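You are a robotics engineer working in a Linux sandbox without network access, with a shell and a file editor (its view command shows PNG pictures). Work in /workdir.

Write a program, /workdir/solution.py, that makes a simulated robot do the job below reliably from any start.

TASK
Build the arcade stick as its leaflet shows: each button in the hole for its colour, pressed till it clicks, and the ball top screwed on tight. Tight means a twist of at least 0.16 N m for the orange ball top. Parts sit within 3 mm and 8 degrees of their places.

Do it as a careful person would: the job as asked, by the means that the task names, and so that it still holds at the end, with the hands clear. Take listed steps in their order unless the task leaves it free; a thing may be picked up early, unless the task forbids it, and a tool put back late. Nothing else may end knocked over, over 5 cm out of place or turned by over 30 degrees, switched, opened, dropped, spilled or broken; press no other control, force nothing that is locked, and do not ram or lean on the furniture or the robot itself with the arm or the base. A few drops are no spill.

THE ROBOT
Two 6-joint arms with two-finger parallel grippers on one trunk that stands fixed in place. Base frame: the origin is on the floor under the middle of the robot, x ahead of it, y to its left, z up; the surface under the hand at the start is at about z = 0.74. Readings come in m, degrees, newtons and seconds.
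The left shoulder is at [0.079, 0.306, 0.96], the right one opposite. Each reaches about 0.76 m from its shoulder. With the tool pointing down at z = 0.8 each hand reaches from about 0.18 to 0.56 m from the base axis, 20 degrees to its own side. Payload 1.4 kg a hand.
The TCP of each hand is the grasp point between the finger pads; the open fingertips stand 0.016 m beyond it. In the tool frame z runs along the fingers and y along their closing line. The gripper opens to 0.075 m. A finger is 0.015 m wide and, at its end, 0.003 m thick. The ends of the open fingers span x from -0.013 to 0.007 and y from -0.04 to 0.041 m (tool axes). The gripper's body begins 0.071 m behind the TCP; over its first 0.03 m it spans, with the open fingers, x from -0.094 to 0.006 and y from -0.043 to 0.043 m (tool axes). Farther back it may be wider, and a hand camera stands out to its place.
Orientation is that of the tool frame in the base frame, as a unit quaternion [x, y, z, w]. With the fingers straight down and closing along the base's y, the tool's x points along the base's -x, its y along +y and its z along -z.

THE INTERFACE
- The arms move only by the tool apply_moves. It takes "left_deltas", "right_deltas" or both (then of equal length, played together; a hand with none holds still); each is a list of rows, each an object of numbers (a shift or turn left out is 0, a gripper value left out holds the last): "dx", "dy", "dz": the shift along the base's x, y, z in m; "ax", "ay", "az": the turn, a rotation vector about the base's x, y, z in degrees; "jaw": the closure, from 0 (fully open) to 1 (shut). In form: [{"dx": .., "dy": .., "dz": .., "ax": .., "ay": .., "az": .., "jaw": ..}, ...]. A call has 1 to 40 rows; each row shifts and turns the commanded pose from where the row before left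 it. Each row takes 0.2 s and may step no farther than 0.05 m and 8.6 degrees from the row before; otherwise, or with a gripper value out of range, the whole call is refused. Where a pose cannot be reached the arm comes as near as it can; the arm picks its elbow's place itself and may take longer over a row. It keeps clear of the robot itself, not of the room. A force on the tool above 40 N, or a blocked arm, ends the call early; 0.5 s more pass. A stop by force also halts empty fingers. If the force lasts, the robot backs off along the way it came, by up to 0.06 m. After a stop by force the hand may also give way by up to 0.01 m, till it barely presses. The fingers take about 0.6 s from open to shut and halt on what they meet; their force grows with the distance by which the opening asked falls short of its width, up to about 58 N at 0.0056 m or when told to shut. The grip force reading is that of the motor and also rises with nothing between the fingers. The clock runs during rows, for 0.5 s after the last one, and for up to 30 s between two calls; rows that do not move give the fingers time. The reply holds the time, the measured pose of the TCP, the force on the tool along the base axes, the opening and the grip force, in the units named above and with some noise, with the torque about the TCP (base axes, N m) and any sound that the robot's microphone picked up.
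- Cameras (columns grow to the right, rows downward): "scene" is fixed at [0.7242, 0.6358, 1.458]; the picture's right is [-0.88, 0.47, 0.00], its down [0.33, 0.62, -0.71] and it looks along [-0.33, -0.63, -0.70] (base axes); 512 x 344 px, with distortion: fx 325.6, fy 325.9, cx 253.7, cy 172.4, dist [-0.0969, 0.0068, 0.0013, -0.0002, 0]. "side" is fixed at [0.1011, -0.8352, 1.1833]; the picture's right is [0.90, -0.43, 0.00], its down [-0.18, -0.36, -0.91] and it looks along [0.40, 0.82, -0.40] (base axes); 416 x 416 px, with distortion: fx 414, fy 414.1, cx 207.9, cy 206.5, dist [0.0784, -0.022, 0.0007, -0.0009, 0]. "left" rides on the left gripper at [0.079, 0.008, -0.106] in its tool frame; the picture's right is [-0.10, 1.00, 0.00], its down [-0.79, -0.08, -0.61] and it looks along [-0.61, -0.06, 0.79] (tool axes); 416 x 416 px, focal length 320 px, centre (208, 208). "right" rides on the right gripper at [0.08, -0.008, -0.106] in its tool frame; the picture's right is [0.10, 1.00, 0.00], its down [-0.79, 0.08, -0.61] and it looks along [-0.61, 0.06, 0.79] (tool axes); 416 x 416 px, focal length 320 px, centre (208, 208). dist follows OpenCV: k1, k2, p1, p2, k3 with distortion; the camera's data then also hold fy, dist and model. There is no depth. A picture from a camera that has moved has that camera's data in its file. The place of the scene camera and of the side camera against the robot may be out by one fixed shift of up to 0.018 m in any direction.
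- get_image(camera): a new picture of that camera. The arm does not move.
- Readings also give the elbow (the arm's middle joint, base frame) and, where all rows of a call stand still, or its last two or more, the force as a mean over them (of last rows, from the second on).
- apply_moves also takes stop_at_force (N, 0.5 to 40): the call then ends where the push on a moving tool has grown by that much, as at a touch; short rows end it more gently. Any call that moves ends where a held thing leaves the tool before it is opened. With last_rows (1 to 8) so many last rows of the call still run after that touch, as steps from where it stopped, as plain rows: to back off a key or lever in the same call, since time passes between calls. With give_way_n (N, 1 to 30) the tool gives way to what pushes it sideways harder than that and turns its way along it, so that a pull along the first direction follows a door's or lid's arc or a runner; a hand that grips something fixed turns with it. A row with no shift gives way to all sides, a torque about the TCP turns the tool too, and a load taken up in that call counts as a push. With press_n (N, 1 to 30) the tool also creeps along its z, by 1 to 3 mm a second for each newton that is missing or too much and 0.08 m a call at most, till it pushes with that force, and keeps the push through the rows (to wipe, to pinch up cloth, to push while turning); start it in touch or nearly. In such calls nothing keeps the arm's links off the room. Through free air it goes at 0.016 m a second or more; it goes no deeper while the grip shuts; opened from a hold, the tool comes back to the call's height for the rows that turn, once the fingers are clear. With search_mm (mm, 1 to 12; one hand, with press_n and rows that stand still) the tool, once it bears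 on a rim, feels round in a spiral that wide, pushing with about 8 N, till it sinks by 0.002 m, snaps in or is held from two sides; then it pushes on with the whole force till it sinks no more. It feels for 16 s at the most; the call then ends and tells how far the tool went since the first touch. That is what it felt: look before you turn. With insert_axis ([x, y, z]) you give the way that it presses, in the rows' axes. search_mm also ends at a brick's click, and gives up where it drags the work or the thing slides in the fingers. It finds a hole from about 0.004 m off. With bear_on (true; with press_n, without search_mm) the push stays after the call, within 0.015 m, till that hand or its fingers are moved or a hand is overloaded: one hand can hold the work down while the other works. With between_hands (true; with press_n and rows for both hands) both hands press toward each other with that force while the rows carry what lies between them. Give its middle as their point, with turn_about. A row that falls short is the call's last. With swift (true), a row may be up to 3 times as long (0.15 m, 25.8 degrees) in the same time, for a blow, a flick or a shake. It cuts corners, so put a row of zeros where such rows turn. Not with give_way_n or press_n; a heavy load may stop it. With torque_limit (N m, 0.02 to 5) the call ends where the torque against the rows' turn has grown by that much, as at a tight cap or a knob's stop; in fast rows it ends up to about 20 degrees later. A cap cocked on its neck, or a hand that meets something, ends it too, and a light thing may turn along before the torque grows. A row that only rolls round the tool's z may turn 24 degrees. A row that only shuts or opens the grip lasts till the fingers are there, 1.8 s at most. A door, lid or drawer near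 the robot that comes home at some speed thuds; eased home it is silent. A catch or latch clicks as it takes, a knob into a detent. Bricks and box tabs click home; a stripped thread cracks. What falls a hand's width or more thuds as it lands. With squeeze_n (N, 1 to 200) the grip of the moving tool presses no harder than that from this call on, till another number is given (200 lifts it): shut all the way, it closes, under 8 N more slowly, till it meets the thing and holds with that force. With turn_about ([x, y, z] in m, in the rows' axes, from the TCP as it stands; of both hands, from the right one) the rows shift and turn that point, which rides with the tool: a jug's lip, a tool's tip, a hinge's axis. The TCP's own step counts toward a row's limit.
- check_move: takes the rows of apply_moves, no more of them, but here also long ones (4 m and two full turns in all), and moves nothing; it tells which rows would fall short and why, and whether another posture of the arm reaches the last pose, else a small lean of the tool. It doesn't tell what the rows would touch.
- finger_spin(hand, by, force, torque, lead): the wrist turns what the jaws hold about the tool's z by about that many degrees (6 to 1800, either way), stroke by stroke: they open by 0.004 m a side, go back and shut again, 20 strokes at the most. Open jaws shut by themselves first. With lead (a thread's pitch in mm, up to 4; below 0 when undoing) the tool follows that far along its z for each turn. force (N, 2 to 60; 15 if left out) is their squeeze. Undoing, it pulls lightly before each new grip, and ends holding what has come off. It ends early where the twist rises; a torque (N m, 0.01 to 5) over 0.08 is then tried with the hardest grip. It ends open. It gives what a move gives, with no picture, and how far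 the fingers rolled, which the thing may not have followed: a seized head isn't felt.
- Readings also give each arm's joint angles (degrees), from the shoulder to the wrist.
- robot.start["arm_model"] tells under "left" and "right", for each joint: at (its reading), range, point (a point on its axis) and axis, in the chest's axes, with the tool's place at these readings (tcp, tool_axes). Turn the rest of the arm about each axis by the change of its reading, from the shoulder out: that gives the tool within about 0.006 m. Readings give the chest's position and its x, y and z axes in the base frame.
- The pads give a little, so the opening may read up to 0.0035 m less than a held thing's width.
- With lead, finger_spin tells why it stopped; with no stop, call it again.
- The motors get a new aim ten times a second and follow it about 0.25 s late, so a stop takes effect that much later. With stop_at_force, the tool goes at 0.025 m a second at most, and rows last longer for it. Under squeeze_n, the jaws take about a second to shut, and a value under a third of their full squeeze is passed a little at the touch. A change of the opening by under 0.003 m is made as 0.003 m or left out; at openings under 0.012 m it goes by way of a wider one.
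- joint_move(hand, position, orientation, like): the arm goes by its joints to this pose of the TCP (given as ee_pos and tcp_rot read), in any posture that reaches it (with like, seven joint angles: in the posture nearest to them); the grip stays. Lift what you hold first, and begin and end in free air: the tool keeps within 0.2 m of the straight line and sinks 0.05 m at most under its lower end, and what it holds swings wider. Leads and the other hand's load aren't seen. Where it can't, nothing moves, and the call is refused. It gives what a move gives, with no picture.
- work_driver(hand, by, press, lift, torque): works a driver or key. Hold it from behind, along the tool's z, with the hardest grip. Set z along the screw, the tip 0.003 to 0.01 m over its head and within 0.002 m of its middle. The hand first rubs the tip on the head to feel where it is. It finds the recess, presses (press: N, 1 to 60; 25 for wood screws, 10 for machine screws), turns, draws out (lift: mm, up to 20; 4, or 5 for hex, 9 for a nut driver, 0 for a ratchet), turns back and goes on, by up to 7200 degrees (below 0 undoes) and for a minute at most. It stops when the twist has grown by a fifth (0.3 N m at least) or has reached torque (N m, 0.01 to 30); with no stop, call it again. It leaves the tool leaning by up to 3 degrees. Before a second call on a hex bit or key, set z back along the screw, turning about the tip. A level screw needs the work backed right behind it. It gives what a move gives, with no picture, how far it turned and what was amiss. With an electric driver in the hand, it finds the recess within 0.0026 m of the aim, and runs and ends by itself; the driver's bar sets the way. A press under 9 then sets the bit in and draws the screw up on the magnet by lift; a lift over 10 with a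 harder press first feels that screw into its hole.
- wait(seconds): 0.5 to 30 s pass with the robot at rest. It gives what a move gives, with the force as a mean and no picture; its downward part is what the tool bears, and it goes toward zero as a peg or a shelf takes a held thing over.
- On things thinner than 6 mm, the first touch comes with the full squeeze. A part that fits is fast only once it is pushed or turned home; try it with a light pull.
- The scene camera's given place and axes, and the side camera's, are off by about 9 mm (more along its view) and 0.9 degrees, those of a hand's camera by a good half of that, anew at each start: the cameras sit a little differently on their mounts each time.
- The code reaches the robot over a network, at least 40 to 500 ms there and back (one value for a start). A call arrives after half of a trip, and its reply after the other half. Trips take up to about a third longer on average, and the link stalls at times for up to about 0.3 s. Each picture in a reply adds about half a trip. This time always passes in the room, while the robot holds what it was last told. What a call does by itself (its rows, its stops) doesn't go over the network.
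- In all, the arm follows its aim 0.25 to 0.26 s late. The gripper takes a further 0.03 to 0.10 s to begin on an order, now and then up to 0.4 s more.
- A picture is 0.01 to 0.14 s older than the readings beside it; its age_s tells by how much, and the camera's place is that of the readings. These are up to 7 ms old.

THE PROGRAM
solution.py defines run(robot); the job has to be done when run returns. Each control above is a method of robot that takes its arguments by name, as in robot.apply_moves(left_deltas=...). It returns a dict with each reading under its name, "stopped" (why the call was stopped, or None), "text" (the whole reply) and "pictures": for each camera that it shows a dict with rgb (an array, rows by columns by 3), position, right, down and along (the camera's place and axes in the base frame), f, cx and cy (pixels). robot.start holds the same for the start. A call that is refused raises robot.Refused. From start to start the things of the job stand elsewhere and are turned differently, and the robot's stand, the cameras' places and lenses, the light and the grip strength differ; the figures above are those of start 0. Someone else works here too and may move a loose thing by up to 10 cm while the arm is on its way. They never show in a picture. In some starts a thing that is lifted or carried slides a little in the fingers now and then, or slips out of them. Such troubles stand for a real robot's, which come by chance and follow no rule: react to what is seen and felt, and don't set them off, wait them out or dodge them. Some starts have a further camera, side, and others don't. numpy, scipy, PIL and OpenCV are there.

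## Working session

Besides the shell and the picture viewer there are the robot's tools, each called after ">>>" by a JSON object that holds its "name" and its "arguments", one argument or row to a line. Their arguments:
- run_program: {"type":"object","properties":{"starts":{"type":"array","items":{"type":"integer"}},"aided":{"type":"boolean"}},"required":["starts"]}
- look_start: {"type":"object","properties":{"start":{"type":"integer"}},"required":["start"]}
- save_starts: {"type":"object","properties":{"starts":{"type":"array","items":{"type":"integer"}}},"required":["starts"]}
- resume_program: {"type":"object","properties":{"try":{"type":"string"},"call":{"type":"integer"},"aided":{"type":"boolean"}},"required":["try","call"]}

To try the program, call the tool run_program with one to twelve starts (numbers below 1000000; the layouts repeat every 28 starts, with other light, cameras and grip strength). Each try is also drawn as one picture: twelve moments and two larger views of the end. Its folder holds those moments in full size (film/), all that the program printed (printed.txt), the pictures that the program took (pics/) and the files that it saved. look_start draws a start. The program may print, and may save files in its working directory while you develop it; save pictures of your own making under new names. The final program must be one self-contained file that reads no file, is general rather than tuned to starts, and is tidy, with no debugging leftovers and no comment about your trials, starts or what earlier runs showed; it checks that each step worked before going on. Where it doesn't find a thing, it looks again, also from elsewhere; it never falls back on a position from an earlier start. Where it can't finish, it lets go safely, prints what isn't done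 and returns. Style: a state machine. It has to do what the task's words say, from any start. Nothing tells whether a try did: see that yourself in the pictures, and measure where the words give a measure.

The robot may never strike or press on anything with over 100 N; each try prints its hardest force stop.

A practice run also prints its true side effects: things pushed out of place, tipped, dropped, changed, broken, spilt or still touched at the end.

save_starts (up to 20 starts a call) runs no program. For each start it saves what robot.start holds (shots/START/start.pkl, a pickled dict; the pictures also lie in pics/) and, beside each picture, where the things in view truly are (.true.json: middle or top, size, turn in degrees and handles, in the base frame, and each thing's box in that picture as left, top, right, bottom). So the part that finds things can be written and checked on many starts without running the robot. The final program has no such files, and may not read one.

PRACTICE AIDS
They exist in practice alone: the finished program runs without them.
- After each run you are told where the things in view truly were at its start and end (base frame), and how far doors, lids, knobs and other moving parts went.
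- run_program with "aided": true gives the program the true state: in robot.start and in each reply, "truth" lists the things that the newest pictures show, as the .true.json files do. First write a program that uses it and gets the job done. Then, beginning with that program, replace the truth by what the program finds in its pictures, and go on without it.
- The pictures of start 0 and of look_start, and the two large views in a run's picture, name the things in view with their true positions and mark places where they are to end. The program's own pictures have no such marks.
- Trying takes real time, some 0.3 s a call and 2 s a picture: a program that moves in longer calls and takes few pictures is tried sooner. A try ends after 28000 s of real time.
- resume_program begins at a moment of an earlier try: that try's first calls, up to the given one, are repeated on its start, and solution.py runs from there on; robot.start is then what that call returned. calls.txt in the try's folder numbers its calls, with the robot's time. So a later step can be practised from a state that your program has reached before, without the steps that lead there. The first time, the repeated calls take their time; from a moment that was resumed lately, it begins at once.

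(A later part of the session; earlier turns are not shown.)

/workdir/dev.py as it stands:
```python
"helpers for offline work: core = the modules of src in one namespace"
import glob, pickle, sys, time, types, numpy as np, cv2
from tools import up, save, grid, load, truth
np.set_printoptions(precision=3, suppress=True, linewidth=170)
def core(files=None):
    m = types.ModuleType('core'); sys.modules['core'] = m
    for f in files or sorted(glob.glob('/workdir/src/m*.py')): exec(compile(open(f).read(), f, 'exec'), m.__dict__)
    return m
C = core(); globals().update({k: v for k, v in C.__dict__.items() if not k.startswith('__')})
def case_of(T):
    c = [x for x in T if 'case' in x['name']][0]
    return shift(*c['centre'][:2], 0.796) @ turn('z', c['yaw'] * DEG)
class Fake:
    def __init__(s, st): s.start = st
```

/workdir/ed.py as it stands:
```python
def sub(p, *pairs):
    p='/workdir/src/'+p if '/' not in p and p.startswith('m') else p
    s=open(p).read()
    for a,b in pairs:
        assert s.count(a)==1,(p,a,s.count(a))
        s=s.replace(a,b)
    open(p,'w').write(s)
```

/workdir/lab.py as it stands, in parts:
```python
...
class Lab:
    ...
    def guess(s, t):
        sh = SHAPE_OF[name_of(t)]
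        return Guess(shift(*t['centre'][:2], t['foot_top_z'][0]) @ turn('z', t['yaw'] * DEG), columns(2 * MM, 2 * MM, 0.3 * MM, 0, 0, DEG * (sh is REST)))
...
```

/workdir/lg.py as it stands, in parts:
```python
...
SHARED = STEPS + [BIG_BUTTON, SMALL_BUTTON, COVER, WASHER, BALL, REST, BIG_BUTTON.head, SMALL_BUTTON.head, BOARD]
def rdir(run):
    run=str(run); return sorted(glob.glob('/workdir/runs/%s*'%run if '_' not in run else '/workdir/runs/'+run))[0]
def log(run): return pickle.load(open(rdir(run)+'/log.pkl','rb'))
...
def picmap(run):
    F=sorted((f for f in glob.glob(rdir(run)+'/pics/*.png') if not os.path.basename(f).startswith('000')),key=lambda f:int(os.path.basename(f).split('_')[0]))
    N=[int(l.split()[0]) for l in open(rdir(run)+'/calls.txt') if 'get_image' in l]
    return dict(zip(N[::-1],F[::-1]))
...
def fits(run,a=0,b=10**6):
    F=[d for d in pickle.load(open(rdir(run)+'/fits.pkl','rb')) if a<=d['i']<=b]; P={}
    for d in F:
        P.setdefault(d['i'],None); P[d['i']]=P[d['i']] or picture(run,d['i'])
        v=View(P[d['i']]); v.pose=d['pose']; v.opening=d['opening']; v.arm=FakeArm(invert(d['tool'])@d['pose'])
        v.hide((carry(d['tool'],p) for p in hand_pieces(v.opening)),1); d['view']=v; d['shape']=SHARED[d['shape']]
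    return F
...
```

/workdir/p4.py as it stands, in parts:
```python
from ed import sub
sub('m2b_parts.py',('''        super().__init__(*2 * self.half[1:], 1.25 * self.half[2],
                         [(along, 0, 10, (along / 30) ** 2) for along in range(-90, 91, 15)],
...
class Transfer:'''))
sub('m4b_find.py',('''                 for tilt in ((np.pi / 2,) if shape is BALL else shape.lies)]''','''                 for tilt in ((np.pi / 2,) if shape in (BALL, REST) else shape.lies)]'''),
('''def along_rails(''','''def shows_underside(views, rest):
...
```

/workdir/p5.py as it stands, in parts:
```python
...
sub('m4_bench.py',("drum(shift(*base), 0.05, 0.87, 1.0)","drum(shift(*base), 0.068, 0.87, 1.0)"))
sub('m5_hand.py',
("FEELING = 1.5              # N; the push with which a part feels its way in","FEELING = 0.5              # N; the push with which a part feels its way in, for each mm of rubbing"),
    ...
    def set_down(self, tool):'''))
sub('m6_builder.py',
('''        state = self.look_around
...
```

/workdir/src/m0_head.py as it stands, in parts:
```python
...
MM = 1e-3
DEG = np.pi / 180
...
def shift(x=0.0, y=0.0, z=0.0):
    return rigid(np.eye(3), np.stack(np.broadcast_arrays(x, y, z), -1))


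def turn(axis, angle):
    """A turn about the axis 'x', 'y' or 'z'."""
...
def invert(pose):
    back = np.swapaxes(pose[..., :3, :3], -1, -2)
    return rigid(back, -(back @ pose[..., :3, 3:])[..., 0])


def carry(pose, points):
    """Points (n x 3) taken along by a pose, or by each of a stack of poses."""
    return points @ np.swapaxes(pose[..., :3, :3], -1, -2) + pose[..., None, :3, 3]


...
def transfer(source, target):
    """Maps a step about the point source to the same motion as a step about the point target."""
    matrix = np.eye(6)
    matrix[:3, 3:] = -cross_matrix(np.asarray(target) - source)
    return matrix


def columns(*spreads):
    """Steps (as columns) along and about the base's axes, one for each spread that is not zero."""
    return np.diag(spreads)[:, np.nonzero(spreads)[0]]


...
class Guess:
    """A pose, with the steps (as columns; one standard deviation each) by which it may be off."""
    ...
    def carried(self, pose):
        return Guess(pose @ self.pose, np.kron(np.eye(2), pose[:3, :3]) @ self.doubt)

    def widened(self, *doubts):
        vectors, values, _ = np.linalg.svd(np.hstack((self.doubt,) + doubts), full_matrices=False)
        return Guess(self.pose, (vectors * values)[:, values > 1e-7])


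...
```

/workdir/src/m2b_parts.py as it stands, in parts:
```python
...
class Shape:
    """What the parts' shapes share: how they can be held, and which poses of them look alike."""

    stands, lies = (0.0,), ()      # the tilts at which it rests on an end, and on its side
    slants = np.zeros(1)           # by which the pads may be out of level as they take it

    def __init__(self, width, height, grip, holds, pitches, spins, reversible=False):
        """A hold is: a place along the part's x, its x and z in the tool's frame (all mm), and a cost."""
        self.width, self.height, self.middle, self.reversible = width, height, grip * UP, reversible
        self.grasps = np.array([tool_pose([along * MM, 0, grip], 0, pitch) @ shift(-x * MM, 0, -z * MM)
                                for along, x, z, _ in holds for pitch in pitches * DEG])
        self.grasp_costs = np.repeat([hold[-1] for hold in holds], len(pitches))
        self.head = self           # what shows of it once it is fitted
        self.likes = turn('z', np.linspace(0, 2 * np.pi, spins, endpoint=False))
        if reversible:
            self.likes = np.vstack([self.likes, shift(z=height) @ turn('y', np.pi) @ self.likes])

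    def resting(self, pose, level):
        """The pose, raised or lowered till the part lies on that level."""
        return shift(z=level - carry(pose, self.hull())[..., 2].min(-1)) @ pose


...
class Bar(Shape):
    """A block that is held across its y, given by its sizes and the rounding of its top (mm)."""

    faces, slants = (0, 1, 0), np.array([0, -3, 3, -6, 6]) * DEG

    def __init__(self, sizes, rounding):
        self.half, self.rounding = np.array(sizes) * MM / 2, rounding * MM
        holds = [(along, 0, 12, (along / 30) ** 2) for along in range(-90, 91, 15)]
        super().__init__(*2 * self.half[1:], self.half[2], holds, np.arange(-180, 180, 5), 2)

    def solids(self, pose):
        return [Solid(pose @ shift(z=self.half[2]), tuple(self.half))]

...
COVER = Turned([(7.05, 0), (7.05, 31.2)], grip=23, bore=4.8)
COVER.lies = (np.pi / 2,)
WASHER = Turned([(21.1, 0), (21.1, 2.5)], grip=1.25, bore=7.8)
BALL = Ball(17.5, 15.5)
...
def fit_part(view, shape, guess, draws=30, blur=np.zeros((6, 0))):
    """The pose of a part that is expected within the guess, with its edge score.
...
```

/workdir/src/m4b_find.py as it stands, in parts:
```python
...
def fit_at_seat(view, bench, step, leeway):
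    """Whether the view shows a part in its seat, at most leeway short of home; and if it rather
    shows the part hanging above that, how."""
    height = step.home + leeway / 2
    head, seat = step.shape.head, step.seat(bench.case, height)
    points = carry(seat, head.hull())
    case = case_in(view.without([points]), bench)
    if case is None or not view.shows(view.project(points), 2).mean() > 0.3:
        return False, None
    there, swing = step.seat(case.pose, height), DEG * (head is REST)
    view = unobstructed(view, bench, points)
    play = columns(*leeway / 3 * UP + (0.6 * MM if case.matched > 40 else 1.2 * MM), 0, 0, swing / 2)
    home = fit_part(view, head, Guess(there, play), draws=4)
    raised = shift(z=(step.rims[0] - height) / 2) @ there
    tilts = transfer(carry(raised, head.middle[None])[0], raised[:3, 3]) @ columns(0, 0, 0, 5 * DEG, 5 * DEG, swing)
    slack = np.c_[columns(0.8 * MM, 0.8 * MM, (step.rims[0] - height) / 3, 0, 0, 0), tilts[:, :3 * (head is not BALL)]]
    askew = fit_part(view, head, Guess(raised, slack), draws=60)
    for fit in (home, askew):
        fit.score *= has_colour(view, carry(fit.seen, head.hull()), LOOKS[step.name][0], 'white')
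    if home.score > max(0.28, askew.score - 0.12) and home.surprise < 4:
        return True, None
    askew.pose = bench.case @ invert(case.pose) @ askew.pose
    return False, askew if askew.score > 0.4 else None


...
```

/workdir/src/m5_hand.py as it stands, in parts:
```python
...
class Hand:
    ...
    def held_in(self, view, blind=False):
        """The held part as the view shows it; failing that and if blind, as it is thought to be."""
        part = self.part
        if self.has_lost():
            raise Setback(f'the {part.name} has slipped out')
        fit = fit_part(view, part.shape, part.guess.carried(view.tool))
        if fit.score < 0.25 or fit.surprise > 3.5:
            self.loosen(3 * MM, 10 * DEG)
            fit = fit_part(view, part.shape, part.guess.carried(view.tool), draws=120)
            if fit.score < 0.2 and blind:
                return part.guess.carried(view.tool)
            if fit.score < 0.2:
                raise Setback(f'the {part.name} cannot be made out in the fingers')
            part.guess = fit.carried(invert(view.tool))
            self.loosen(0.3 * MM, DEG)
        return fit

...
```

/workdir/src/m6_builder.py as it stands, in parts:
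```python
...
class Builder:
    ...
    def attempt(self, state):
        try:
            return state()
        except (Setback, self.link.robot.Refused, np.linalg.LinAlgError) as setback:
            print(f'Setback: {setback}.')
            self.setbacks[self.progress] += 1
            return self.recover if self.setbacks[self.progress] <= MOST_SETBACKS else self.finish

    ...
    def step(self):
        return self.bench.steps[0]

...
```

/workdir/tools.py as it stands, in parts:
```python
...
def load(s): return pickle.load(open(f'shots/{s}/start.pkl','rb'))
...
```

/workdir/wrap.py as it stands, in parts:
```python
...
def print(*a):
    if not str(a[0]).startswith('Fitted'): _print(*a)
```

```bash
cd /workdir; cat wrap.py; cat lg.py; cat t67.py; ls runs | tail -30
```

```text
import pickle, time, traceback, io, os
np.set_printoptions(precision=2, suppress=True, linewidth=170)
mm = lambda d: (np.array(d) * 1e3).round(1)
class Logged:
    def __init__(s, robot): s.r = robot; s.start = robot.start; s.Refused = robot.Refused; s.log = [('start', None, robot.start)]; s.off = 0
    def __getattr__(s, n):
        def f(**k):
            try: r = getattr(s.r, n)(**k)
            except s.Refused as e: s.log.append((n, k, {'text': 'REFUSED ' + str(e)})); raise
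            s.log.append((n, k, dict(r, pictures={c: {a: b for a, b in p.items() if a != 'rgb'} for c, p in r.get('pictures', {}).items()}))); return r
        return f
    def n(s): return len(s.log) - 1 + s.off
    def dump(s): pickle.dump(s.log, open('log.pkl', 'wb'))
def name_of(t):
    n = t['name']
    return n.replace('small ', '').replace('arcade ', '') if 'button' in n else next((k for k in ('shaft cover', 'dust washer', 'ball top', 'palm rest') if k in n), None)
SHARED = STEPS + [BIG_BUTTON, SMALL_BUTTON, COVER, WASHER, BALL, REST, BIG_BUTTON.head, SMALL_BUTTON.head, BOARD]
class Pk(pickle.Pickler):
    def persistent_id(s, o):
        if isinstance(o, Link): return 'link'
        if isinstance(o, type) and o.__module__ == Link.__module__: return o.__name__
        if isinstance(o, (Step, Shape)): return next(k for k, x in enumerate(SHARED) if x is o)
class Up(pickle.Unpickler):
    def persistent_load(s, k): return s.link if k == 'link' else globals()[k] if isinstance(k, str) else SHARED[k]
def freeze(o): f = io.BytesIO(); Pk(f).dump(o); return f.getvalue()
def thaw(b, link): u = Up(io.BytesIO(b)); u.link = link; return u.load()
FITS, TRACE, SNAPS = [], [], {}
def note(*a): TRACE.append('%d %s' % (ROBOT.n(), ' '.join(map(str, a))))
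_look = Hand.look
def look(s): v = _look(s); v.n = ROBOT.n(); return v
Hand.look = look
_fit_part = fit_part
def fit_part(view, shape, guess, draws=30, blur=np.zeros((6, 0))):
    f = _fit_part(view, shape, guess, draws, blur)
    if STATE not in ('take_stock',): FITS.append(dict(i=getattr(view, 'n', 0), side=view.arm.side, state=STATE, pose=view.pose, tool=view.tool, opening=view.opening, shape=next(k for k, x in enumerate(SHARED) if x is shape), guess=(guess.pose, guess.doubt), blur=blur, draws=draws, fit=f.pose, doubt=f.doubt, seen=f.seen, score=f.score, surprise=f.surprise))
    return f
STATE = ''
_has = has_colour
def has_colour(view, points, colour, bg):
    r = _has(view, points, colour, bg)
    inside = cv2.fillConvexPoly(0 * view.hidden, cv2.convexHull(np.int32(view.project(points))), 1); around = cv2.dilate(inside, np.ones((25, 25))) - inside
    inside, around = (view.rgb[mask > view.hidden] for mask in (inside, around))
    if len(inside) and len(around): logs = np.log(np.median(inside, 0) + 8); note('   colour', colour, r, (logs[::2] - logs[1]).round(2), '%.2f' % (logs.mean() - np.log(np.percentile(around, 30) + 8)))
    return r
_follow = Arm.follow
def follow(s, path, **k):
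    r = _follow(s, path, **k)
    if r and 'torque_limit' in k:
        T = ROBOT.get_image(camera='scene').get('truth') or []
        note('   stop', r[:60], [(t['yaw'], t['foot_top_z'][0]) for t in T if 'ball' in t['name'] or 'case' in t['name']]); YAWS.append([t['yaw'] for t in T if 'ball' in t['name']])
    return r
Arm.follow = follow; YAWS = []
def traced(name):
    f = getattr(Builder, name)
    def g(s):
        global STATE
        STATE = name; n0, t0, k0 = ROBOT.n(), time.time(), len(FITS)
        if name in ('choose', 'secure', 'recover', 'bring', 'plan') or name == 'take_stock':
            d = dict(s.__dict__, views=[]); tr = s.bench.terrain
            if tr is not None:
                if not hasattr(tr, 'key'): tr.key = len(SNAPS); SNAPS['terrain', tr.key] = freeze(tr)
                s.bench.terrain = tr.key
            SNAPS[n0, name] = freeze(d); s.bench.terrain = tr
        out = ''
        try: return f(s)
        except Exception as e: out = 'SETBACK ' + str(e)[:150]; raise
        finally:
            if name == 'plan' and s.transfer and not out: out = '%s cost %.1f lean %.0f %s' % (s.transfer.arm.side, s.transfer.cost, 180 - tilt_of(s.transfer.take) / DEG, 'direct' if s.transfer.spot is None else 'spot')
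            if name == 'choose' and s.bench.steps: out = '=== ' + s.step.name + ' ' + out
            if ROBOT.n() > n0 or out: TRACE.append('%d-%d %s %.0fs %s %s' % (n0, ROBOT.n(), name, time.time() - t0, ' '.join('%.2f/%.1f' % (x['score'], x['surprise']) for x in FITS[k0:][-6:]), out))
    setattr(Builder, name, g)
for n in 'look_around find_case calibrate take_stock choose study plan make_room pick hand_over put_aside bring inspect secure press screw tick_off recover reassess search finish'.split(): traced(n)
def verdict(b):
    T = b.link.call('get_image', camera='scene').get('truth')
    if not T: return 'no truth'
    if 'side' in ROBOT.start['pictures']: T = T + b.link.call('get_image', camera='side')['truth']
    c = next(t for t in T if 'case' in t['name']); case = shift(*c['centre'][:2], 0.796) @ turn('z', c['yaw'] * DEG); bad = []; worst = 0
    for st in STEPS:
        want = st.seat(case)[:3, 3] + st.shape.height / 2 * UP
        L = [(length(t['centre'] - want), t['tilt']) for t in T if name_of(t) == st.name]
        d, tilt = min(L, default=(9, 0))
        if d > 0.0032 or min(tilt, 180 - tilt) > 6: bad.append('%s %.0f/%d' % (st.name, d * 1e3, tilt))
        else: worst = max(worst, d)
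    return 'off: %s; worst of the rest %.1f' % (bad, worst * 1e3)
def run(robot):
    global ROBOT
    R = ROBOT = Logged(robot); t0 = time.time(); b = None
    try:
        b = main(R)
        print('calls', R.n(), 'clock %.0f' % b.link.state['clock'], 'real %.0f' % (time.time() - t0), 'setbacks', dict(b.setbacks), verdict(b), YAWS[-5:])
    finally:
        R.dump(); pickle.dump(FITS, open('fits.pkl', 'wb')); pickle.dump(SNAPS, open('snaps.pkl', 'wb')); open('trace.txt', 'w').write('\n'.join(TRACE) + '\n')
def resumed(R, run, call, name):
    S = pickle.load(open(f'/workdir/runs/{run}/snaps.pkl', 'rb')); first = pickle.load(open(f'/workdir/runs/{run}/log.pkl', 'rb'))[0][2]
    now = R.start; R.start = {**first, **now, 'pictures': first['pictures']}; R.log[0] = ('start', None, R.start); R.off = call
    b = Builder.__new__(Builder); link = Link(R); b.__dict__.update(thaw(S[call, name], link))
    if b.bench.terrain is not None: b.bench.terrain = thaw(S['terrain', b.bench.terrain], link); del b.bench.terrain.key; t = b.bench.terrain; t.bounds = np.r_[MAP_CORNER, TABLE] + np.outer([0, 2 * CELL], t.field.shape)
    if b.bench.rack is not None and b.bench.rack.ndim == 1: b.bench.rack = shift(*b.bench.rack)
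    for h in b.hands: h.__dict__.setdefault('target', None)
    return b
def go(b, state):
    first = b.look_around
    def once(): del b.look_around; return state
    b.look_around = once; b.run()
_print = print
def print(*a):
    if not str(a[0]).startswith('Fitted'): _print(*a)
from dev import *
import json
SHARED = STEPS + [BIG_BUTTON, SMALL_BUTTON, COVER, WASHER, BALL, REST, BIG_BUTTON.head, SMALL_BUTTON.head, BOARD]
def rdir(run):
    run=str(run); return sorted(glob.glob('/workdir/runs/%s*'%run if '_' not in run else '/workdir/runs/'+run))[0]
def log(run): return pickle.load(open(rdir(run)+'/log.pkl','rb'))
def extra(r): return [l.split('; the commanded')[0] for l in r['text'].split('\n') if not l.startswith(('clock','left_','right_','chest')) and 'joints allow' not in l]
import functools,os
@functools.cache
def picmap(run):
    F=sorted((f for f in glob.glob(rdir(run)+'/pics/*.png') if not os.path.basename(f).startswith('000')),key=lambda f:int(os.path.basename(f).split('_')[0]))
    N=[int(l.split()[0]) for l in open(rdir(run)+'/calls.txt') if 'get_image' in l]
    return dict(zip(N[::-1],F[::-1]))
def picture(run,i):
    f=picmap(run)[i]; return dict(json.load(open(f[:-3]+'json')),rgb=cv2.imread(f)[...,::-1].copy())
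def pics(run,idx,k=1,crop=None,cols=4,name='v/a.png',gamma=0.7):
    ims=[]
    for i in idx:
        im=picture(run,i)['rgb']
        if crop: im=im[crop[1]:crop[3],crop[0]:crop[2]]
        im=(255*(up(im,k)/255.).clip(0,1)**gamma).astype(np.uint8); cv2.putText(im,str(i),(4,16),0,0.6,(255,255,0),2); ims.append(im)
    save(name,grid(ims,cols))
class FakeArm:
    def __init__(s,m): s.m=m
    def mount(s): return s.m
def fits(run,a=0,b=10**6):
    F=[d for d in pickle.load(open(rdir(run)+'/fits.pkl','rb')) if a<=d['i']<=b]; P={}
    for d in F:
        P.setdefault(d['i'],None); P[d['i']]=P[d['i']] or picture(run,d['i'])
        v=View(P[d['i']]); v.pose=d['pose']; v.opening=d['opening']; v.arm=FakeArm(invert(d['tool'])@d['pose'])
        v.hide((carry(d['tool'],p) for p in hand_pieces(v.opening)),1); d['view']=v; d['shape']=SHARED[d['shape']]
    return F
def draw(v,shape,pose,size=300,txt='',half=None,dots=True):
    P=v.project(carry(pose,shape.hull())).clip(0,415); c=(P.min(0)+P.max(0))/2; half=half or max((P.max(0)-P.min(0)).max()*0.75,12); k=size/2/half
    M=np.array([[k,0,size/2-k*c[0]],[0,k,size/2-k*c[1]]]); im=cv2.warpAffine(v.rgb,M,(size,size),flags=cv2.INTER_CUBIC)
    im=(255*(im/max(np.percentile(im,98),1)).clip(0,1)**0.7).astype(np.uint8)
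    if dots:
      for u in seen_edges(v,shape,pose)[1]: cv2.circle(im,tuple(np.rint((M@np.r_[u,1])*8).astype(int)),8,(255,0,255),-1,shift=3)
    im=np.ascontiguousarray(im[::-1,::-1]); cv2.putText(im,txt,(3,14),0,0.45,(0,255,255),1); return im
def showfits(F,size=220,cols=7,name='v/a.png',**k):
    save(name,grid([draw(d['view'],d['shape'],d['seen'],size,'%d %s s%.2f u%.1f'%(d['i'],d['state'][:4],d['score'],d['surprise']),**k) for d in F],cols))
import io
class Up(pickle.Unpickler):
    def persistent_load(s,k): return s.link if k=='link' else getattr(C,k) if isinstance(k,str) else SHARED[k]
def thaw(b,link): u=Up(io.BytesIO(b)); u.link=link; return u.load()
def snap(run,call):
    "the builder at the last snapshot at or before the call"
    S=pickle.load(open(rdir(run)+'/snaps.pkl','rb')); L=log(run); link=Link(Fake(L[0][2]))
    key=[k for k in S if k[0]!='terrain' and k[0]<=call][-1]
    for x in L[1:key[0]+1]: link.state.update(x[2])
    b=Builder.__new__(Builder); b.__dict__.update(thaw(S[key],link))
    if b.bench.terrain is not None: b.bench.terrain=thaw(S['terrain',b.bench.terrain],link); t=b.bench.terrain; t.bounds=np.r_[MAP_CORNER,TABLE]+np.outer([0,2*CELL],t.field.shape)
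    if b.bench.rack is not None and b.bench.rack.ndim==1: b.bench.rack=shift(*b.bench.rack)
    b.L,b.run_name=L,run; return b
def view_at(b,i):
    side=b.L[i][1]['camera']
    for x in b.L[1:i]: b.link.state.update(x[2])
    v=View(picture(b.run_name,i),b.hands[SIDES.index(side)].arm); v.n=i; return v
if __name__=='__main__':
    cmd,run,a,b=sys.argv[1],sys.argv[2],int(sys.argv[3]),int(sys.argv[4])
    if cmd=='fits':
        F=fits(run,a,b); best={}
        for d in F:
            if d['i'] not in best or d['score']>best[d['i']]['score']: best[d['i']]=d
        showfits(F if len(F)<=14 else list(best.values())[:28])
    if cmd=='pics': pics(run,[i for i in range(a,b+1) if i in picmap(run)][:12])
    if cmd=='calls':
        L=log(run); off=int(sys.argv[5]) if len(sys.argv)>5 else 0
        for i in range(a,b+1):
            n,k,r=L[i-off]
            if n=='apply_moves':
                h='left' if 'left_deltas' in k else 'right'; rows=k[h+'_deltas']
                print(i,h[0],len(rows),'d',np.round([1e3*sum(x[c] for x in rows) for c in ('dx','dy','dz')],1),'jaw %.2f'%rows[0]['jaw'] if 'jaw' in rows[0] else '','p',np.round(np.array(r.get(h+'_ee_pos',0))*1e3,1),'F',r.get(h+'_wrist_force'),'Tz',r.get(h+'_ft_torque',[0]*3)[2],'w %.1f'%(1e3*r.get(h+'_gripper_width',0)),*extra(r))
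            else: print(i,n,*extra(r)[:1]*(n!='get_image'))
from lg import *
# the seat checks and in-hand fits of normal runs
seat={}; held={}
for d in sorted(sum((glob.glob('/workdir/runs/%s*'%r) for r in sys.argv[1:]),[])):
    F=pickle.load(open(d+'/fits.pkl','rb')); run=d.split('/')[-1]
    by={}
    for f in F: by.setdefault((f['i'],f['state']),[]).append(f)
    for (i,st),fs in by.items():
        nm={14:'big',15:'small',16:'cover',17:'washer',18:'ball',19:'rest',20:'big',21:'small'}.get(fs[0]['shape'])
        if st in('inspect','screw') and len(fs)==2: seat.setdefault(nm,[]).append((fs[0]['score'],fs[0]['surprise'],fs[1]['score'],run,i))
        if st in('bring','hand_over'): held.setdefault(nm,[]).append((fs[-1]['score'],fs[-1]['surprise'],len(fs),run,i))
for k,v in seat.items():
    a=np.array([x[:3] for x in v]); print('seat',k,len(v),'score',np.percentile(a[:,0],[0,2,10,50]),'surprise',np.percentile(a[:,1],[50,90,98,100]),'askew-home',np.percentile(a[:,2]-a[:,0],[50,90,98,100]))
for k,v in held.items():
    a=np.array([x[:3] for x in v]); print('held',k,len(v),'score',np.percentile(a[:,0],[0,2,10,50]),'surprise',np.percentile(a[:,1],[50,90,98,100]),'refits',(a[:,2]>1).sum())
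034_start32
034_start33
034_start41
034_start43
034_start9
035_start37
035_start42
035_start44
035_start48
035_start49
035_start51
035_start52
035_start53
035_start54
035_start55
035_start61
035_start69
036_start56
036_start57
036_start58
036_start59
036_start60
036_start62
036_start64
036_start66
036_start67
036_start68
036_start71
036_start73
037_start200
```

```bash
cd /workdir; cat > t68.py <<'E'
from lg import *
# in-hand button fits: how do the poses turned about the closing axis score?
def alts(d):
    v,shape=d['view'],d['shape']; g=Guess(*d['guess']).carried(invert(d['tool']))
    place=carry(g.pose,shape.middle[None])[0]; out=[]
    for a in np.arange(0,360,45)*DEG:
        pose=shift(*place)@turn('y',a)@shift(*-place)@g.pose
        piv=transfer(place,pose[:3,3])
        h=Guess(pose,columns(3*MM,0.3*MM,3*MM,0,0,0)).widened(piv@columns(0,0,0,0.5*DEG,10*DEG,0.5*DEG))
        out.append(fit_part(v,shape,h.carried(d['tool']),draws=60).merit)
    return np.array(out)
for d in fits('036_start60',395,420):
    if d['state']=='bring': print(d['i'],'%.2f'%d['score'],alts(d).round(2))
for run in sorted(glob.glob('runs/035_*'))+sorted(glob.glob('runs/034_*')):
    run=run.split('/')[1]
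    F=pickle.load(open(rdir(run)+'/fits.pkl','rb'))
    for i in [f['i'] for f in F if f['state'] in('bring','hand_over') and f['score']<0.45 and f['shape']<18]:
        for d in fits(run,i,i): print(run,i,SHARED.index(d['shape']),'%.2f'%d['score'],alts(d).round(2))
E
python3 t68.py 2>&1 | tail -50; python3 t67.py 034 035
```

```text
035_start42 277 14 0.39 [0.39 0.24 0.13 0.23 0.4  0.24 0.24 0.21]
035_start42 303 14 0.43 [0.42 0.31 0.43 0.29 0.26 0.29 0.26 0.3 ]
035_start42 326 14 0.44 [0.45 0.22 0.29 0.43 0.35 0.23 0.41 0.41]
035_start42 326 14 0.47 [0.45 0.22 0.29 0.43 0.35 0.23 0.41 0.41]
035_start44 136 15 0.44 [0.45 0.25 0.3  0.29 0.27 0.21 0.2  0.23]
035_start44 376 16 0.44 [0.46 0.31 0.27 0.37 0.29 0.31 0.42 0.41]
035_start48 205 14 0.42 [0.42 0.32 0.25 0.25 0.17 0.24 0.12 0.25]
035_start48 227 14 0.43 [0.42 0.3  0.21 0.25 0.2  0.25 0.19 0.26]
035_start48 275 14 0.38 [0.38 0.22 0.18 0.25 0.3  0.2  0.24 0.3 ]
035_start48 297 14 0.42 [0.42 0.35 0.24 0.25 0.33 0.13 0.15 0.18]
035_start48 363 16 0.27 [0.33 0.22 0.15 0.31 0.31 0.27 0.28 0.44]
035_start51 220 14 0.43 [0.44 0.33 0.33 0.3  0.34 0.25 0.26 0.24]
035_start51 422 16 0.40 [0.4  0.32 0.33 0.34 0.29 0.43 0.35 0.33]
035_start52 112 15 0.43 [0.45 0.37 0.28 0.3  0.28 0.24 0.27 0.37]
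035_start52 350 14 0.45 [0.44 0.36 0.34 0.33 0.39 0.29 0.36 0.28]
035_start52 376 14 0.43 [0.51 0.42 0.36 0.28 0.2  0.05 0.3  0.46]
035_start53 110 15 0.44 [0.53 0.44 0.22 0.38 0.3  0.17 0.21 0.51]
035_start54 371 17 0.14 [0.79 0.41 0.54 0.57 0.8  0.71 0.54 0.74]
035_start54 371 17 0.81 [0.79 0.41 0.54 0.57 0.8  0.71 0.54 0.74]
035_start69 160 14 0.44 [0.44 0.35 0.36 0.31 0.23 0.21 0.18 0.29]
035_start69 187 14 0.39 [0.51 0.39 0.16 0.32 0.31 0.09 0.25 0.42]
035_start69 259 14 0.41 [0.41 0.3  0.39 0.35 0.29 0.21 0.04 0.16]
035_start69 388 14 0.40 [0.52 0.38 0.36 0.24 0.18 0.13 0.27 0.48]
035_start69 464 16 0.12 [0.56 0.48 0.24 0.4  0.31 0.41 0.37 0.55]
035_start69 464 16 0.59 [0.56 0.48 0.24 0.4  0.31 0.41 0.37 0.55]
035_start69 483 16 0.42 [0.42 0.24 0.24 0.16 0.25 0.13 0.16 0.23]
034_start12 113 15 0.42 [0.47 0.29 0.29 0.34 0.37 0.23 0.3  0.38]
034_start12 264 14 0.41 [0.42 0.24 0.37 0.17 0.27 0.18 0.14 0.32]
034_start12 365 16 0.32 [0.31 0.16 0.29 0.14 0.29 0.34 0.34 0.34]
034_start18 135 15 0.39 [0.38 0.19 0.31 0.36 0.4  0.34 0.23 0.25]
034_start18 211 14 0.40 [0.41 0.26 0.39 0.35 0.31 0.22 0.3  0.35]
034_start20 419 16 0.35 [0.34 0.21 0.27 0.37 0.32 0.34 0.39 0.31]
034_start21 345 16 0.35 [0.37 0.21 0.3  0.4  0.26 0.29 0.35 0.33]
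034_start23 255 14 0.41 [0.41 0.28 0.32 0.34 0.25 0.21 0.08 0.23]
034_start23 299 14 0.44 [0.44 0.29 0.2  0.35 0.28 0.19 0.33 0.28]
034_start23 366 16 0.35 [0.35 0.27 0.36 0.36 0.22 0.3  0.29 0.35]
034_start26 110 15 0.42 [0.42 0.22 0.29 0.47 0.54 0.3  0.26 0.33]
034_start32 109 15 0.38 [0.41 0.32 0.39 0.32 0.3  0.28 0.16 0.19]
034_start32 132 15 0.40 [0.28 0.35 0.41 0.28 0.37 0.18 0.17 0.24]
034_start32 252 14 0.37 [0.36 0.23 0.29 0.19 0.35 0.17 0.25 0.25]
034_start32 276 14 0.39 [0.39 0.32 0.29 0.27 0.28 0.26 0.23 0.17]
034_start32 360 16 0.34 [0.33 0.27 0.25 0.43 0.33 0.27 0.22 0.49]
034_start41 161 14 0.45 [0.44 0.34 0.31 0.22 0.24 0.25 0.22 0.31]
034_start41 259 14 0.37 [0.37 0.28 0.29 0.29 0.18 0.21 0.19 0.17]
034_start41 379 16 0.35 [ 0.35  0.23  0.32  0.37 -0.04  0.14  0.26  0.19]
034_start43 113 15 0.42 [0.42 0.37 0.34 0.31 0.22 0.08 0.12 0.33]
034_start43 225 14 0.43 [0.42 0.27 0.31 0.28 0.39 0.28 0.26 0.39]
034_start43 369 16 0.31 [0.31 0.21 0.22 0.12 0.19 0.22 0.24 0.19]
034_start9 110 15 0.37 [0.42 0.27 0.22 0.35 0.33 0.11 0.15 0.36]
034_start9 137 15 0.37 [0.4  0.28 0.22 0.31 0.3  0.18 0.29 0.39]
seat small 48 score [0.447 0.471 0.529 0.676] surprise [0.863 1.546 1.753 1.915] askew-home [0.016 0.084 0.102 0.104]
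seat big 199 score [0.424 0.479 0.536 0.732] surprise [0.888 1.55  2.668 3.273] askew-home [0.022 0.088 0.131 0.145]
seat cover 28 score [0.215 0.271 0.333 0.626] surprise [0.634 0.961 1.063 1.133] askew-home [0.003 0.037 0.081 0.1  ]
seat washer 24 score [0.691 0.697 0.721 0.763] surprise [1.578 2.062 2.143 2.195] askew-home [0.001 0.005 0.006 0.006]
seat ball 48 score [0.654 0.665 0.74  0.818] surprise [0.849 1.487 1.965 1.966] askew-home [-0.001  0.001  0.024  0.028]
seat rest 25 score [0.552 0.581 0.66  0.779] surprise [1.199 2.063 2.251 2.313] askew-home [0.003 0.065 0.09  0.106]
held small 55 score [0.369 0.373 0.402 0.516] surprise [1.551 2.023 3.234 3.479] refits 0
held big 201 score [0.367 0.392 0.439 0.532] surprise [1.251 2.208 3.02  3.356] refits 7
held cover 36 score [0.271 0.297 0.345 0.515] surprise [1.4   2.398 2.82  3.237] refits 1
held washer 27 score [0.532 0.533 0.551 0.675] surprise [2.021 3.021 3.326 3.384] refits 4
held ball 38 score [0.538 0.547 0.587 0.706] surprise [1.078 2.048 2.685 2.744] refits 1
held rest 29 score [0.639 0.647 0.68  0.778] surprise [1.16  1.983 2.713 3.212] refits 0
```

```bash
cd /workdir; grep -v colour runs/036_start60/trace.txt | awk -F'[- ]' '$1>330 && $1<520' | cut -c1-150 | head -50
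```

```text
331-334 recover 1s  
334-336 reassess 1s  
336-352 search 15s 0.38/1.6 0.21/1.8 -0.04/0.6 0.47/1.8 0.15/1.6 0.31/0.5 
352-352 choose 0s  === red button 
352-356 study 5s 0.21/0.8 0.13/1.3 0.42/2.2 0.28/1.7 0.24/1.7 0.24/1.3 
356-356 plan 11s  right cost 13.3 lean 15 direct
356-364 pick 4s  SETBACK the fingers have missed the red button
364-367 recover 1s  
367-369 reassess 1s  
369-385 search 16s 0.18/2.3 0.02/3.2 0.06/3.1 0.58/2.5 0.19/1.5 0.61/0.3 
385-385 choose 0s  === red button 
385-389 study 5s 0.23/0.9 0.09/0.8 0.42/2.7 0.38/1.9 0.17/1.8 0.14/1.0 
389-389 plan 5s  right cost 7.6 lean 15 direct
389-398 pick 4s  
398-406 bring 6s 0.24/3.8 0.31/3.4 
406-407 inspect 1s 0.46/2.4 0.53/4.5 
407-413 press 4s  SETBACK the red button has not clicked
413-416 recover 1s  
416-418 reassess 1s  
418-419 search 1s 0.43/1.3 0.53/3.9 
419-425 press 5s  SETBACK the red button has not clicked
425-428 recover 1s  
428-430 reassess 1s  
430-431 search 1s 0.42/1.9 0.47/4.2 
431-437 press 4s  SETBACK the red button has not clicked
437-440 recover 1s  
440-442 reassess 1s  
442-445 search 3s 0.39/1.4 0.51/3.1 0.44/1.8 0.40/3.2 
445-451 press 4s  SETBACK the red button has not clicked
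451-455 finish 2s  
```

```bash
cd /workdir; python3 - <<'E'
from lg import *
F=pickle.load(open(rdir('036_start60')+'/fits.pkl','rb'))
print([(f['i'],f['state'],round(f['score'],2)) for f in F if 389<f['i']<410])
L=log('036_start60'); print(len(L)); print(sorted(picmap('036_start60'))[-30:])
E
python3 lg.py pics 036_start60 385 419
```

```text
[(401, 'bring', 0.24), (401, 'bring', 0.31), (407, 'inspect', 0.46), (407, 'inspect', 0.53)]
458
[354, 356, 358, 360, 362, 369, 370, 372, 374, 377, 379, 381, 383, 385, 387, 389, 391, 393, 395, 401, 407, 418, 419, 430, 431, 442, 443, 445, 456, 457]
```

View /workdir/v/a.png

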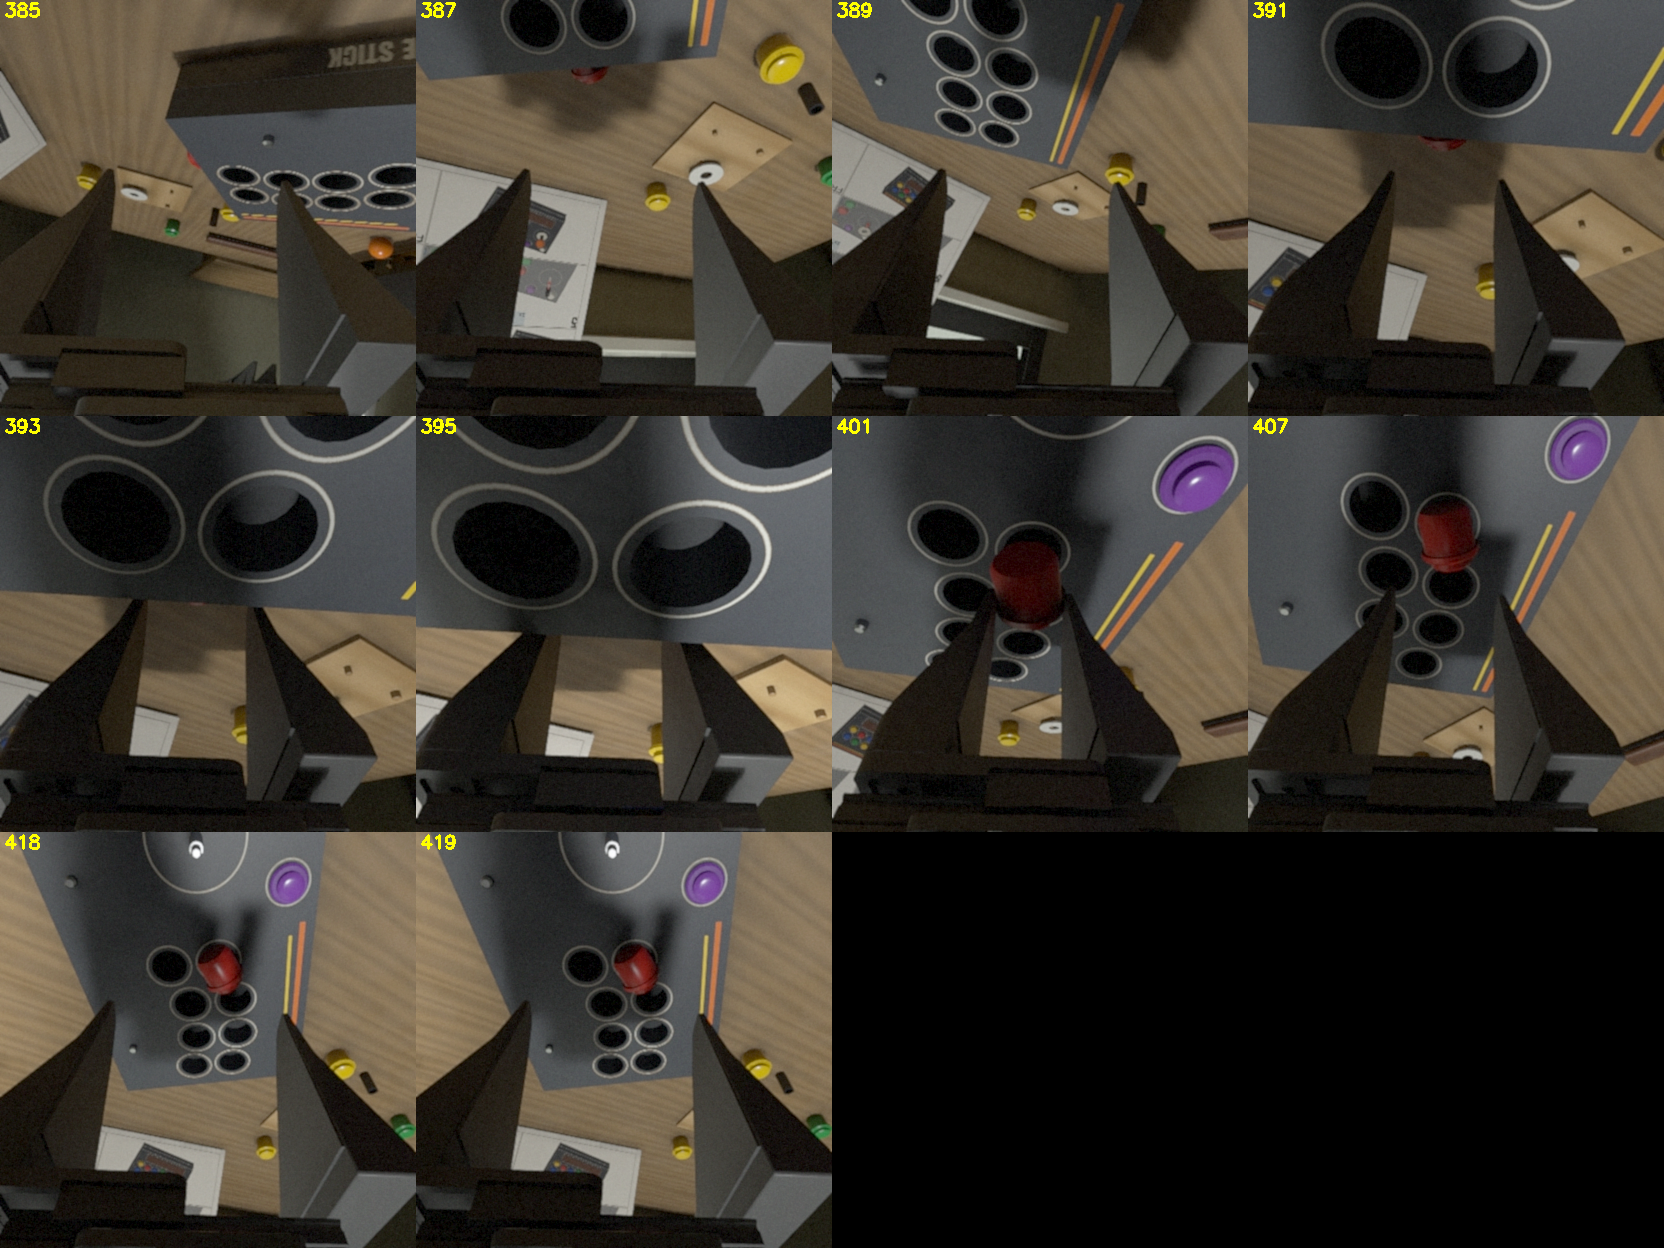

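```bash
cd /workdir; python3 - <<'E'
from ed import sub
sub('m2b_parts.py',
 ("""    slants = np.zeros(1)           # by which the pads may be out of level as they take it
""","""    slants = np.zeros(1)           # by which the pads may be out of level as they take it
    least_score = 0.34             # of its edges in a close view that really shows it
"""),
 ("COVER.lies = (np.pi / 2,)\n","COVER.lies, COVER.least_score = (np.pi / 2,), 0.22\n"),
 ("""    faces, slants = (0, 1, 0), np.array([0, -3, 3, -6, 6]) * DEG
""","""    faces, slants, least_score = (0, 1, 0), np.array([0, -3, 3, -6, 6]) * DEG, 0.5
"""))
sub('m5_hand.py',
 ("""        if fit.score < 0.25 or fit.surprise > 3.5:""","""        if fit.score < part.shape.least_score + 0.02 or fit.surprise > 3.5:"""),
 ("""            if fit.score < 0.2 and blind:
                return part.guess.carried(view.tool)
            if fit.score < 0.2:
                raise""","""            if fit.score < part.shape.least_score:
                if blind:
                    return part.guess.carried(view.tool)
                raise"""))
sub('m4b_find.py',("home.score > max(0.28, askew.score - 0.12)","home.score > max(0.28, step.shape.least_score, askew.score - 0.12)"))
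sub('m6_builder.py',("except (Setback, self.link.robot.Refused, np.linalg.LinAlgError) as setback:","except (Setback, self.link.robot.Refused, ValueError, cv2.error) as setback:"))
E
python3 -c "import numpy as np; print(np.__version__, np.linalg.LinAlgError.__mro__)"
for r in 56 58 64; do echo == $r; grep DROP runs/036_start$r/printed.txt;  grep -v colour runs/036_start$r/trace.txt | grep -A14 -m1 -E "SETBACK.*(dust washer|palm rest).*(not|missed)" | cut -c1-130; done
```

```text
2.3.5 (<class 'numpy.linalg.LinAlgError'>, <class 'ValueError'>, <class 'Exception'>, <class 'BaseException'>, <class 'object'>)
== 56
DROP red button 160 [ 0.44 -0.22  0.86]
DROP green button 286 [ 0.5  -0.27  0.86]
DROP shaft cover 491 [0.56 0.01 0.88]
DROP dust washer 1005 [0.53 0.03 0.88]
553-557 study 3s 0.45/3.3 0.36/2.2 0.31/2.4 0.24/2.9 SETBACK the dust washer is not where it was seen
557-560 recover 1s  
560-564 reassess 4s  
564-575 search 11s 0.44/2.5 0.51/2.6 0.15/2.3 0.07/1.4 0.49/2.4 0.22/2.5 
575-575 choose 0s  === dust washer 
575-579 study 3s 0.45/0.5 0.24/1.8 0.21/1.8 0.09/2.1 SETBACK the dust washer is not where it was seen
579-582 recover 1s  
582-586 reassess 4s  
586-596 search 10s 0.30/1.5 0.41/2.5 0.32/1.8 0.06/0.9 0.23/1.1 0.34/2.5 
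596-654 look_around 25s  
654-659 find_case 3s  
659-674 calibrate 10s  
674-674 choose 0s  === dust washer 
674-678 study 4s 0.47/1.0 0.23/2.7 0.36/2.0 0.16/1.6 SETBACK the dust washer is not where it was seen
678-681 recover 1s  
== 58
DROP yellow button 177 [0.44 0.27 0.87]
DROP blue button 373 [ 0.46 -0.    0.9 ]
DROP ball top 651 [ 0.4  -0.02  0.87]
DROP palm rest 1143 [0.39 0.05 0.93]
1245-1245 choose 0s  === palm rest SETBACK the palm rest is not to be seen
1245-1248 recover 1s  
1248-1250 reassess 1s  
1250-1255 search 3s 0.02/0.7 0.04/2.4 0.06/1.6 0.12/1.0 0.45/3.8 0.52/2.7 
1255-1259 finish 2s  
== 64
DROP yellow button 181 [ 0.41 -0.04  0.87]
DROP green button 302 [0.42 0.04 0.87]
DROP palm rest 600 [0.48 0.08 0.92]
626-630 study 3s 0.33/0.4 0.44/1.4 SETBACK the palm rest is not where it was seen
630-633 recover 1s  
633-637 reassess 4s  
637-654 search 15s 0.14/1.6 0.40/3.4 0.02/3.8 0.18/2.6 0.21/4.4 0.15/3.1 
654-654 choose 0s  === palm rest 
654-658 study 3s 0.45/2.6 -0.05/0.7 SETBACK the palm rest is not where it was seen
658-661 recover 1s  
661-665 reassess 4s  
665-684 search 16s 0.47/5.3 0.32/1.8 0.32/0.4 0.01/4.0 -0.01/4.5 -0.02/0.6 
684-742 look_around 25s  
742-747 find_case 4s  
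747-762 calibrate 11s  
762-762 choose 0s  === palm rest SETBACK the palm rest is not to be seen
762-765 recover 1s  
765-769 reassess 3s  
```

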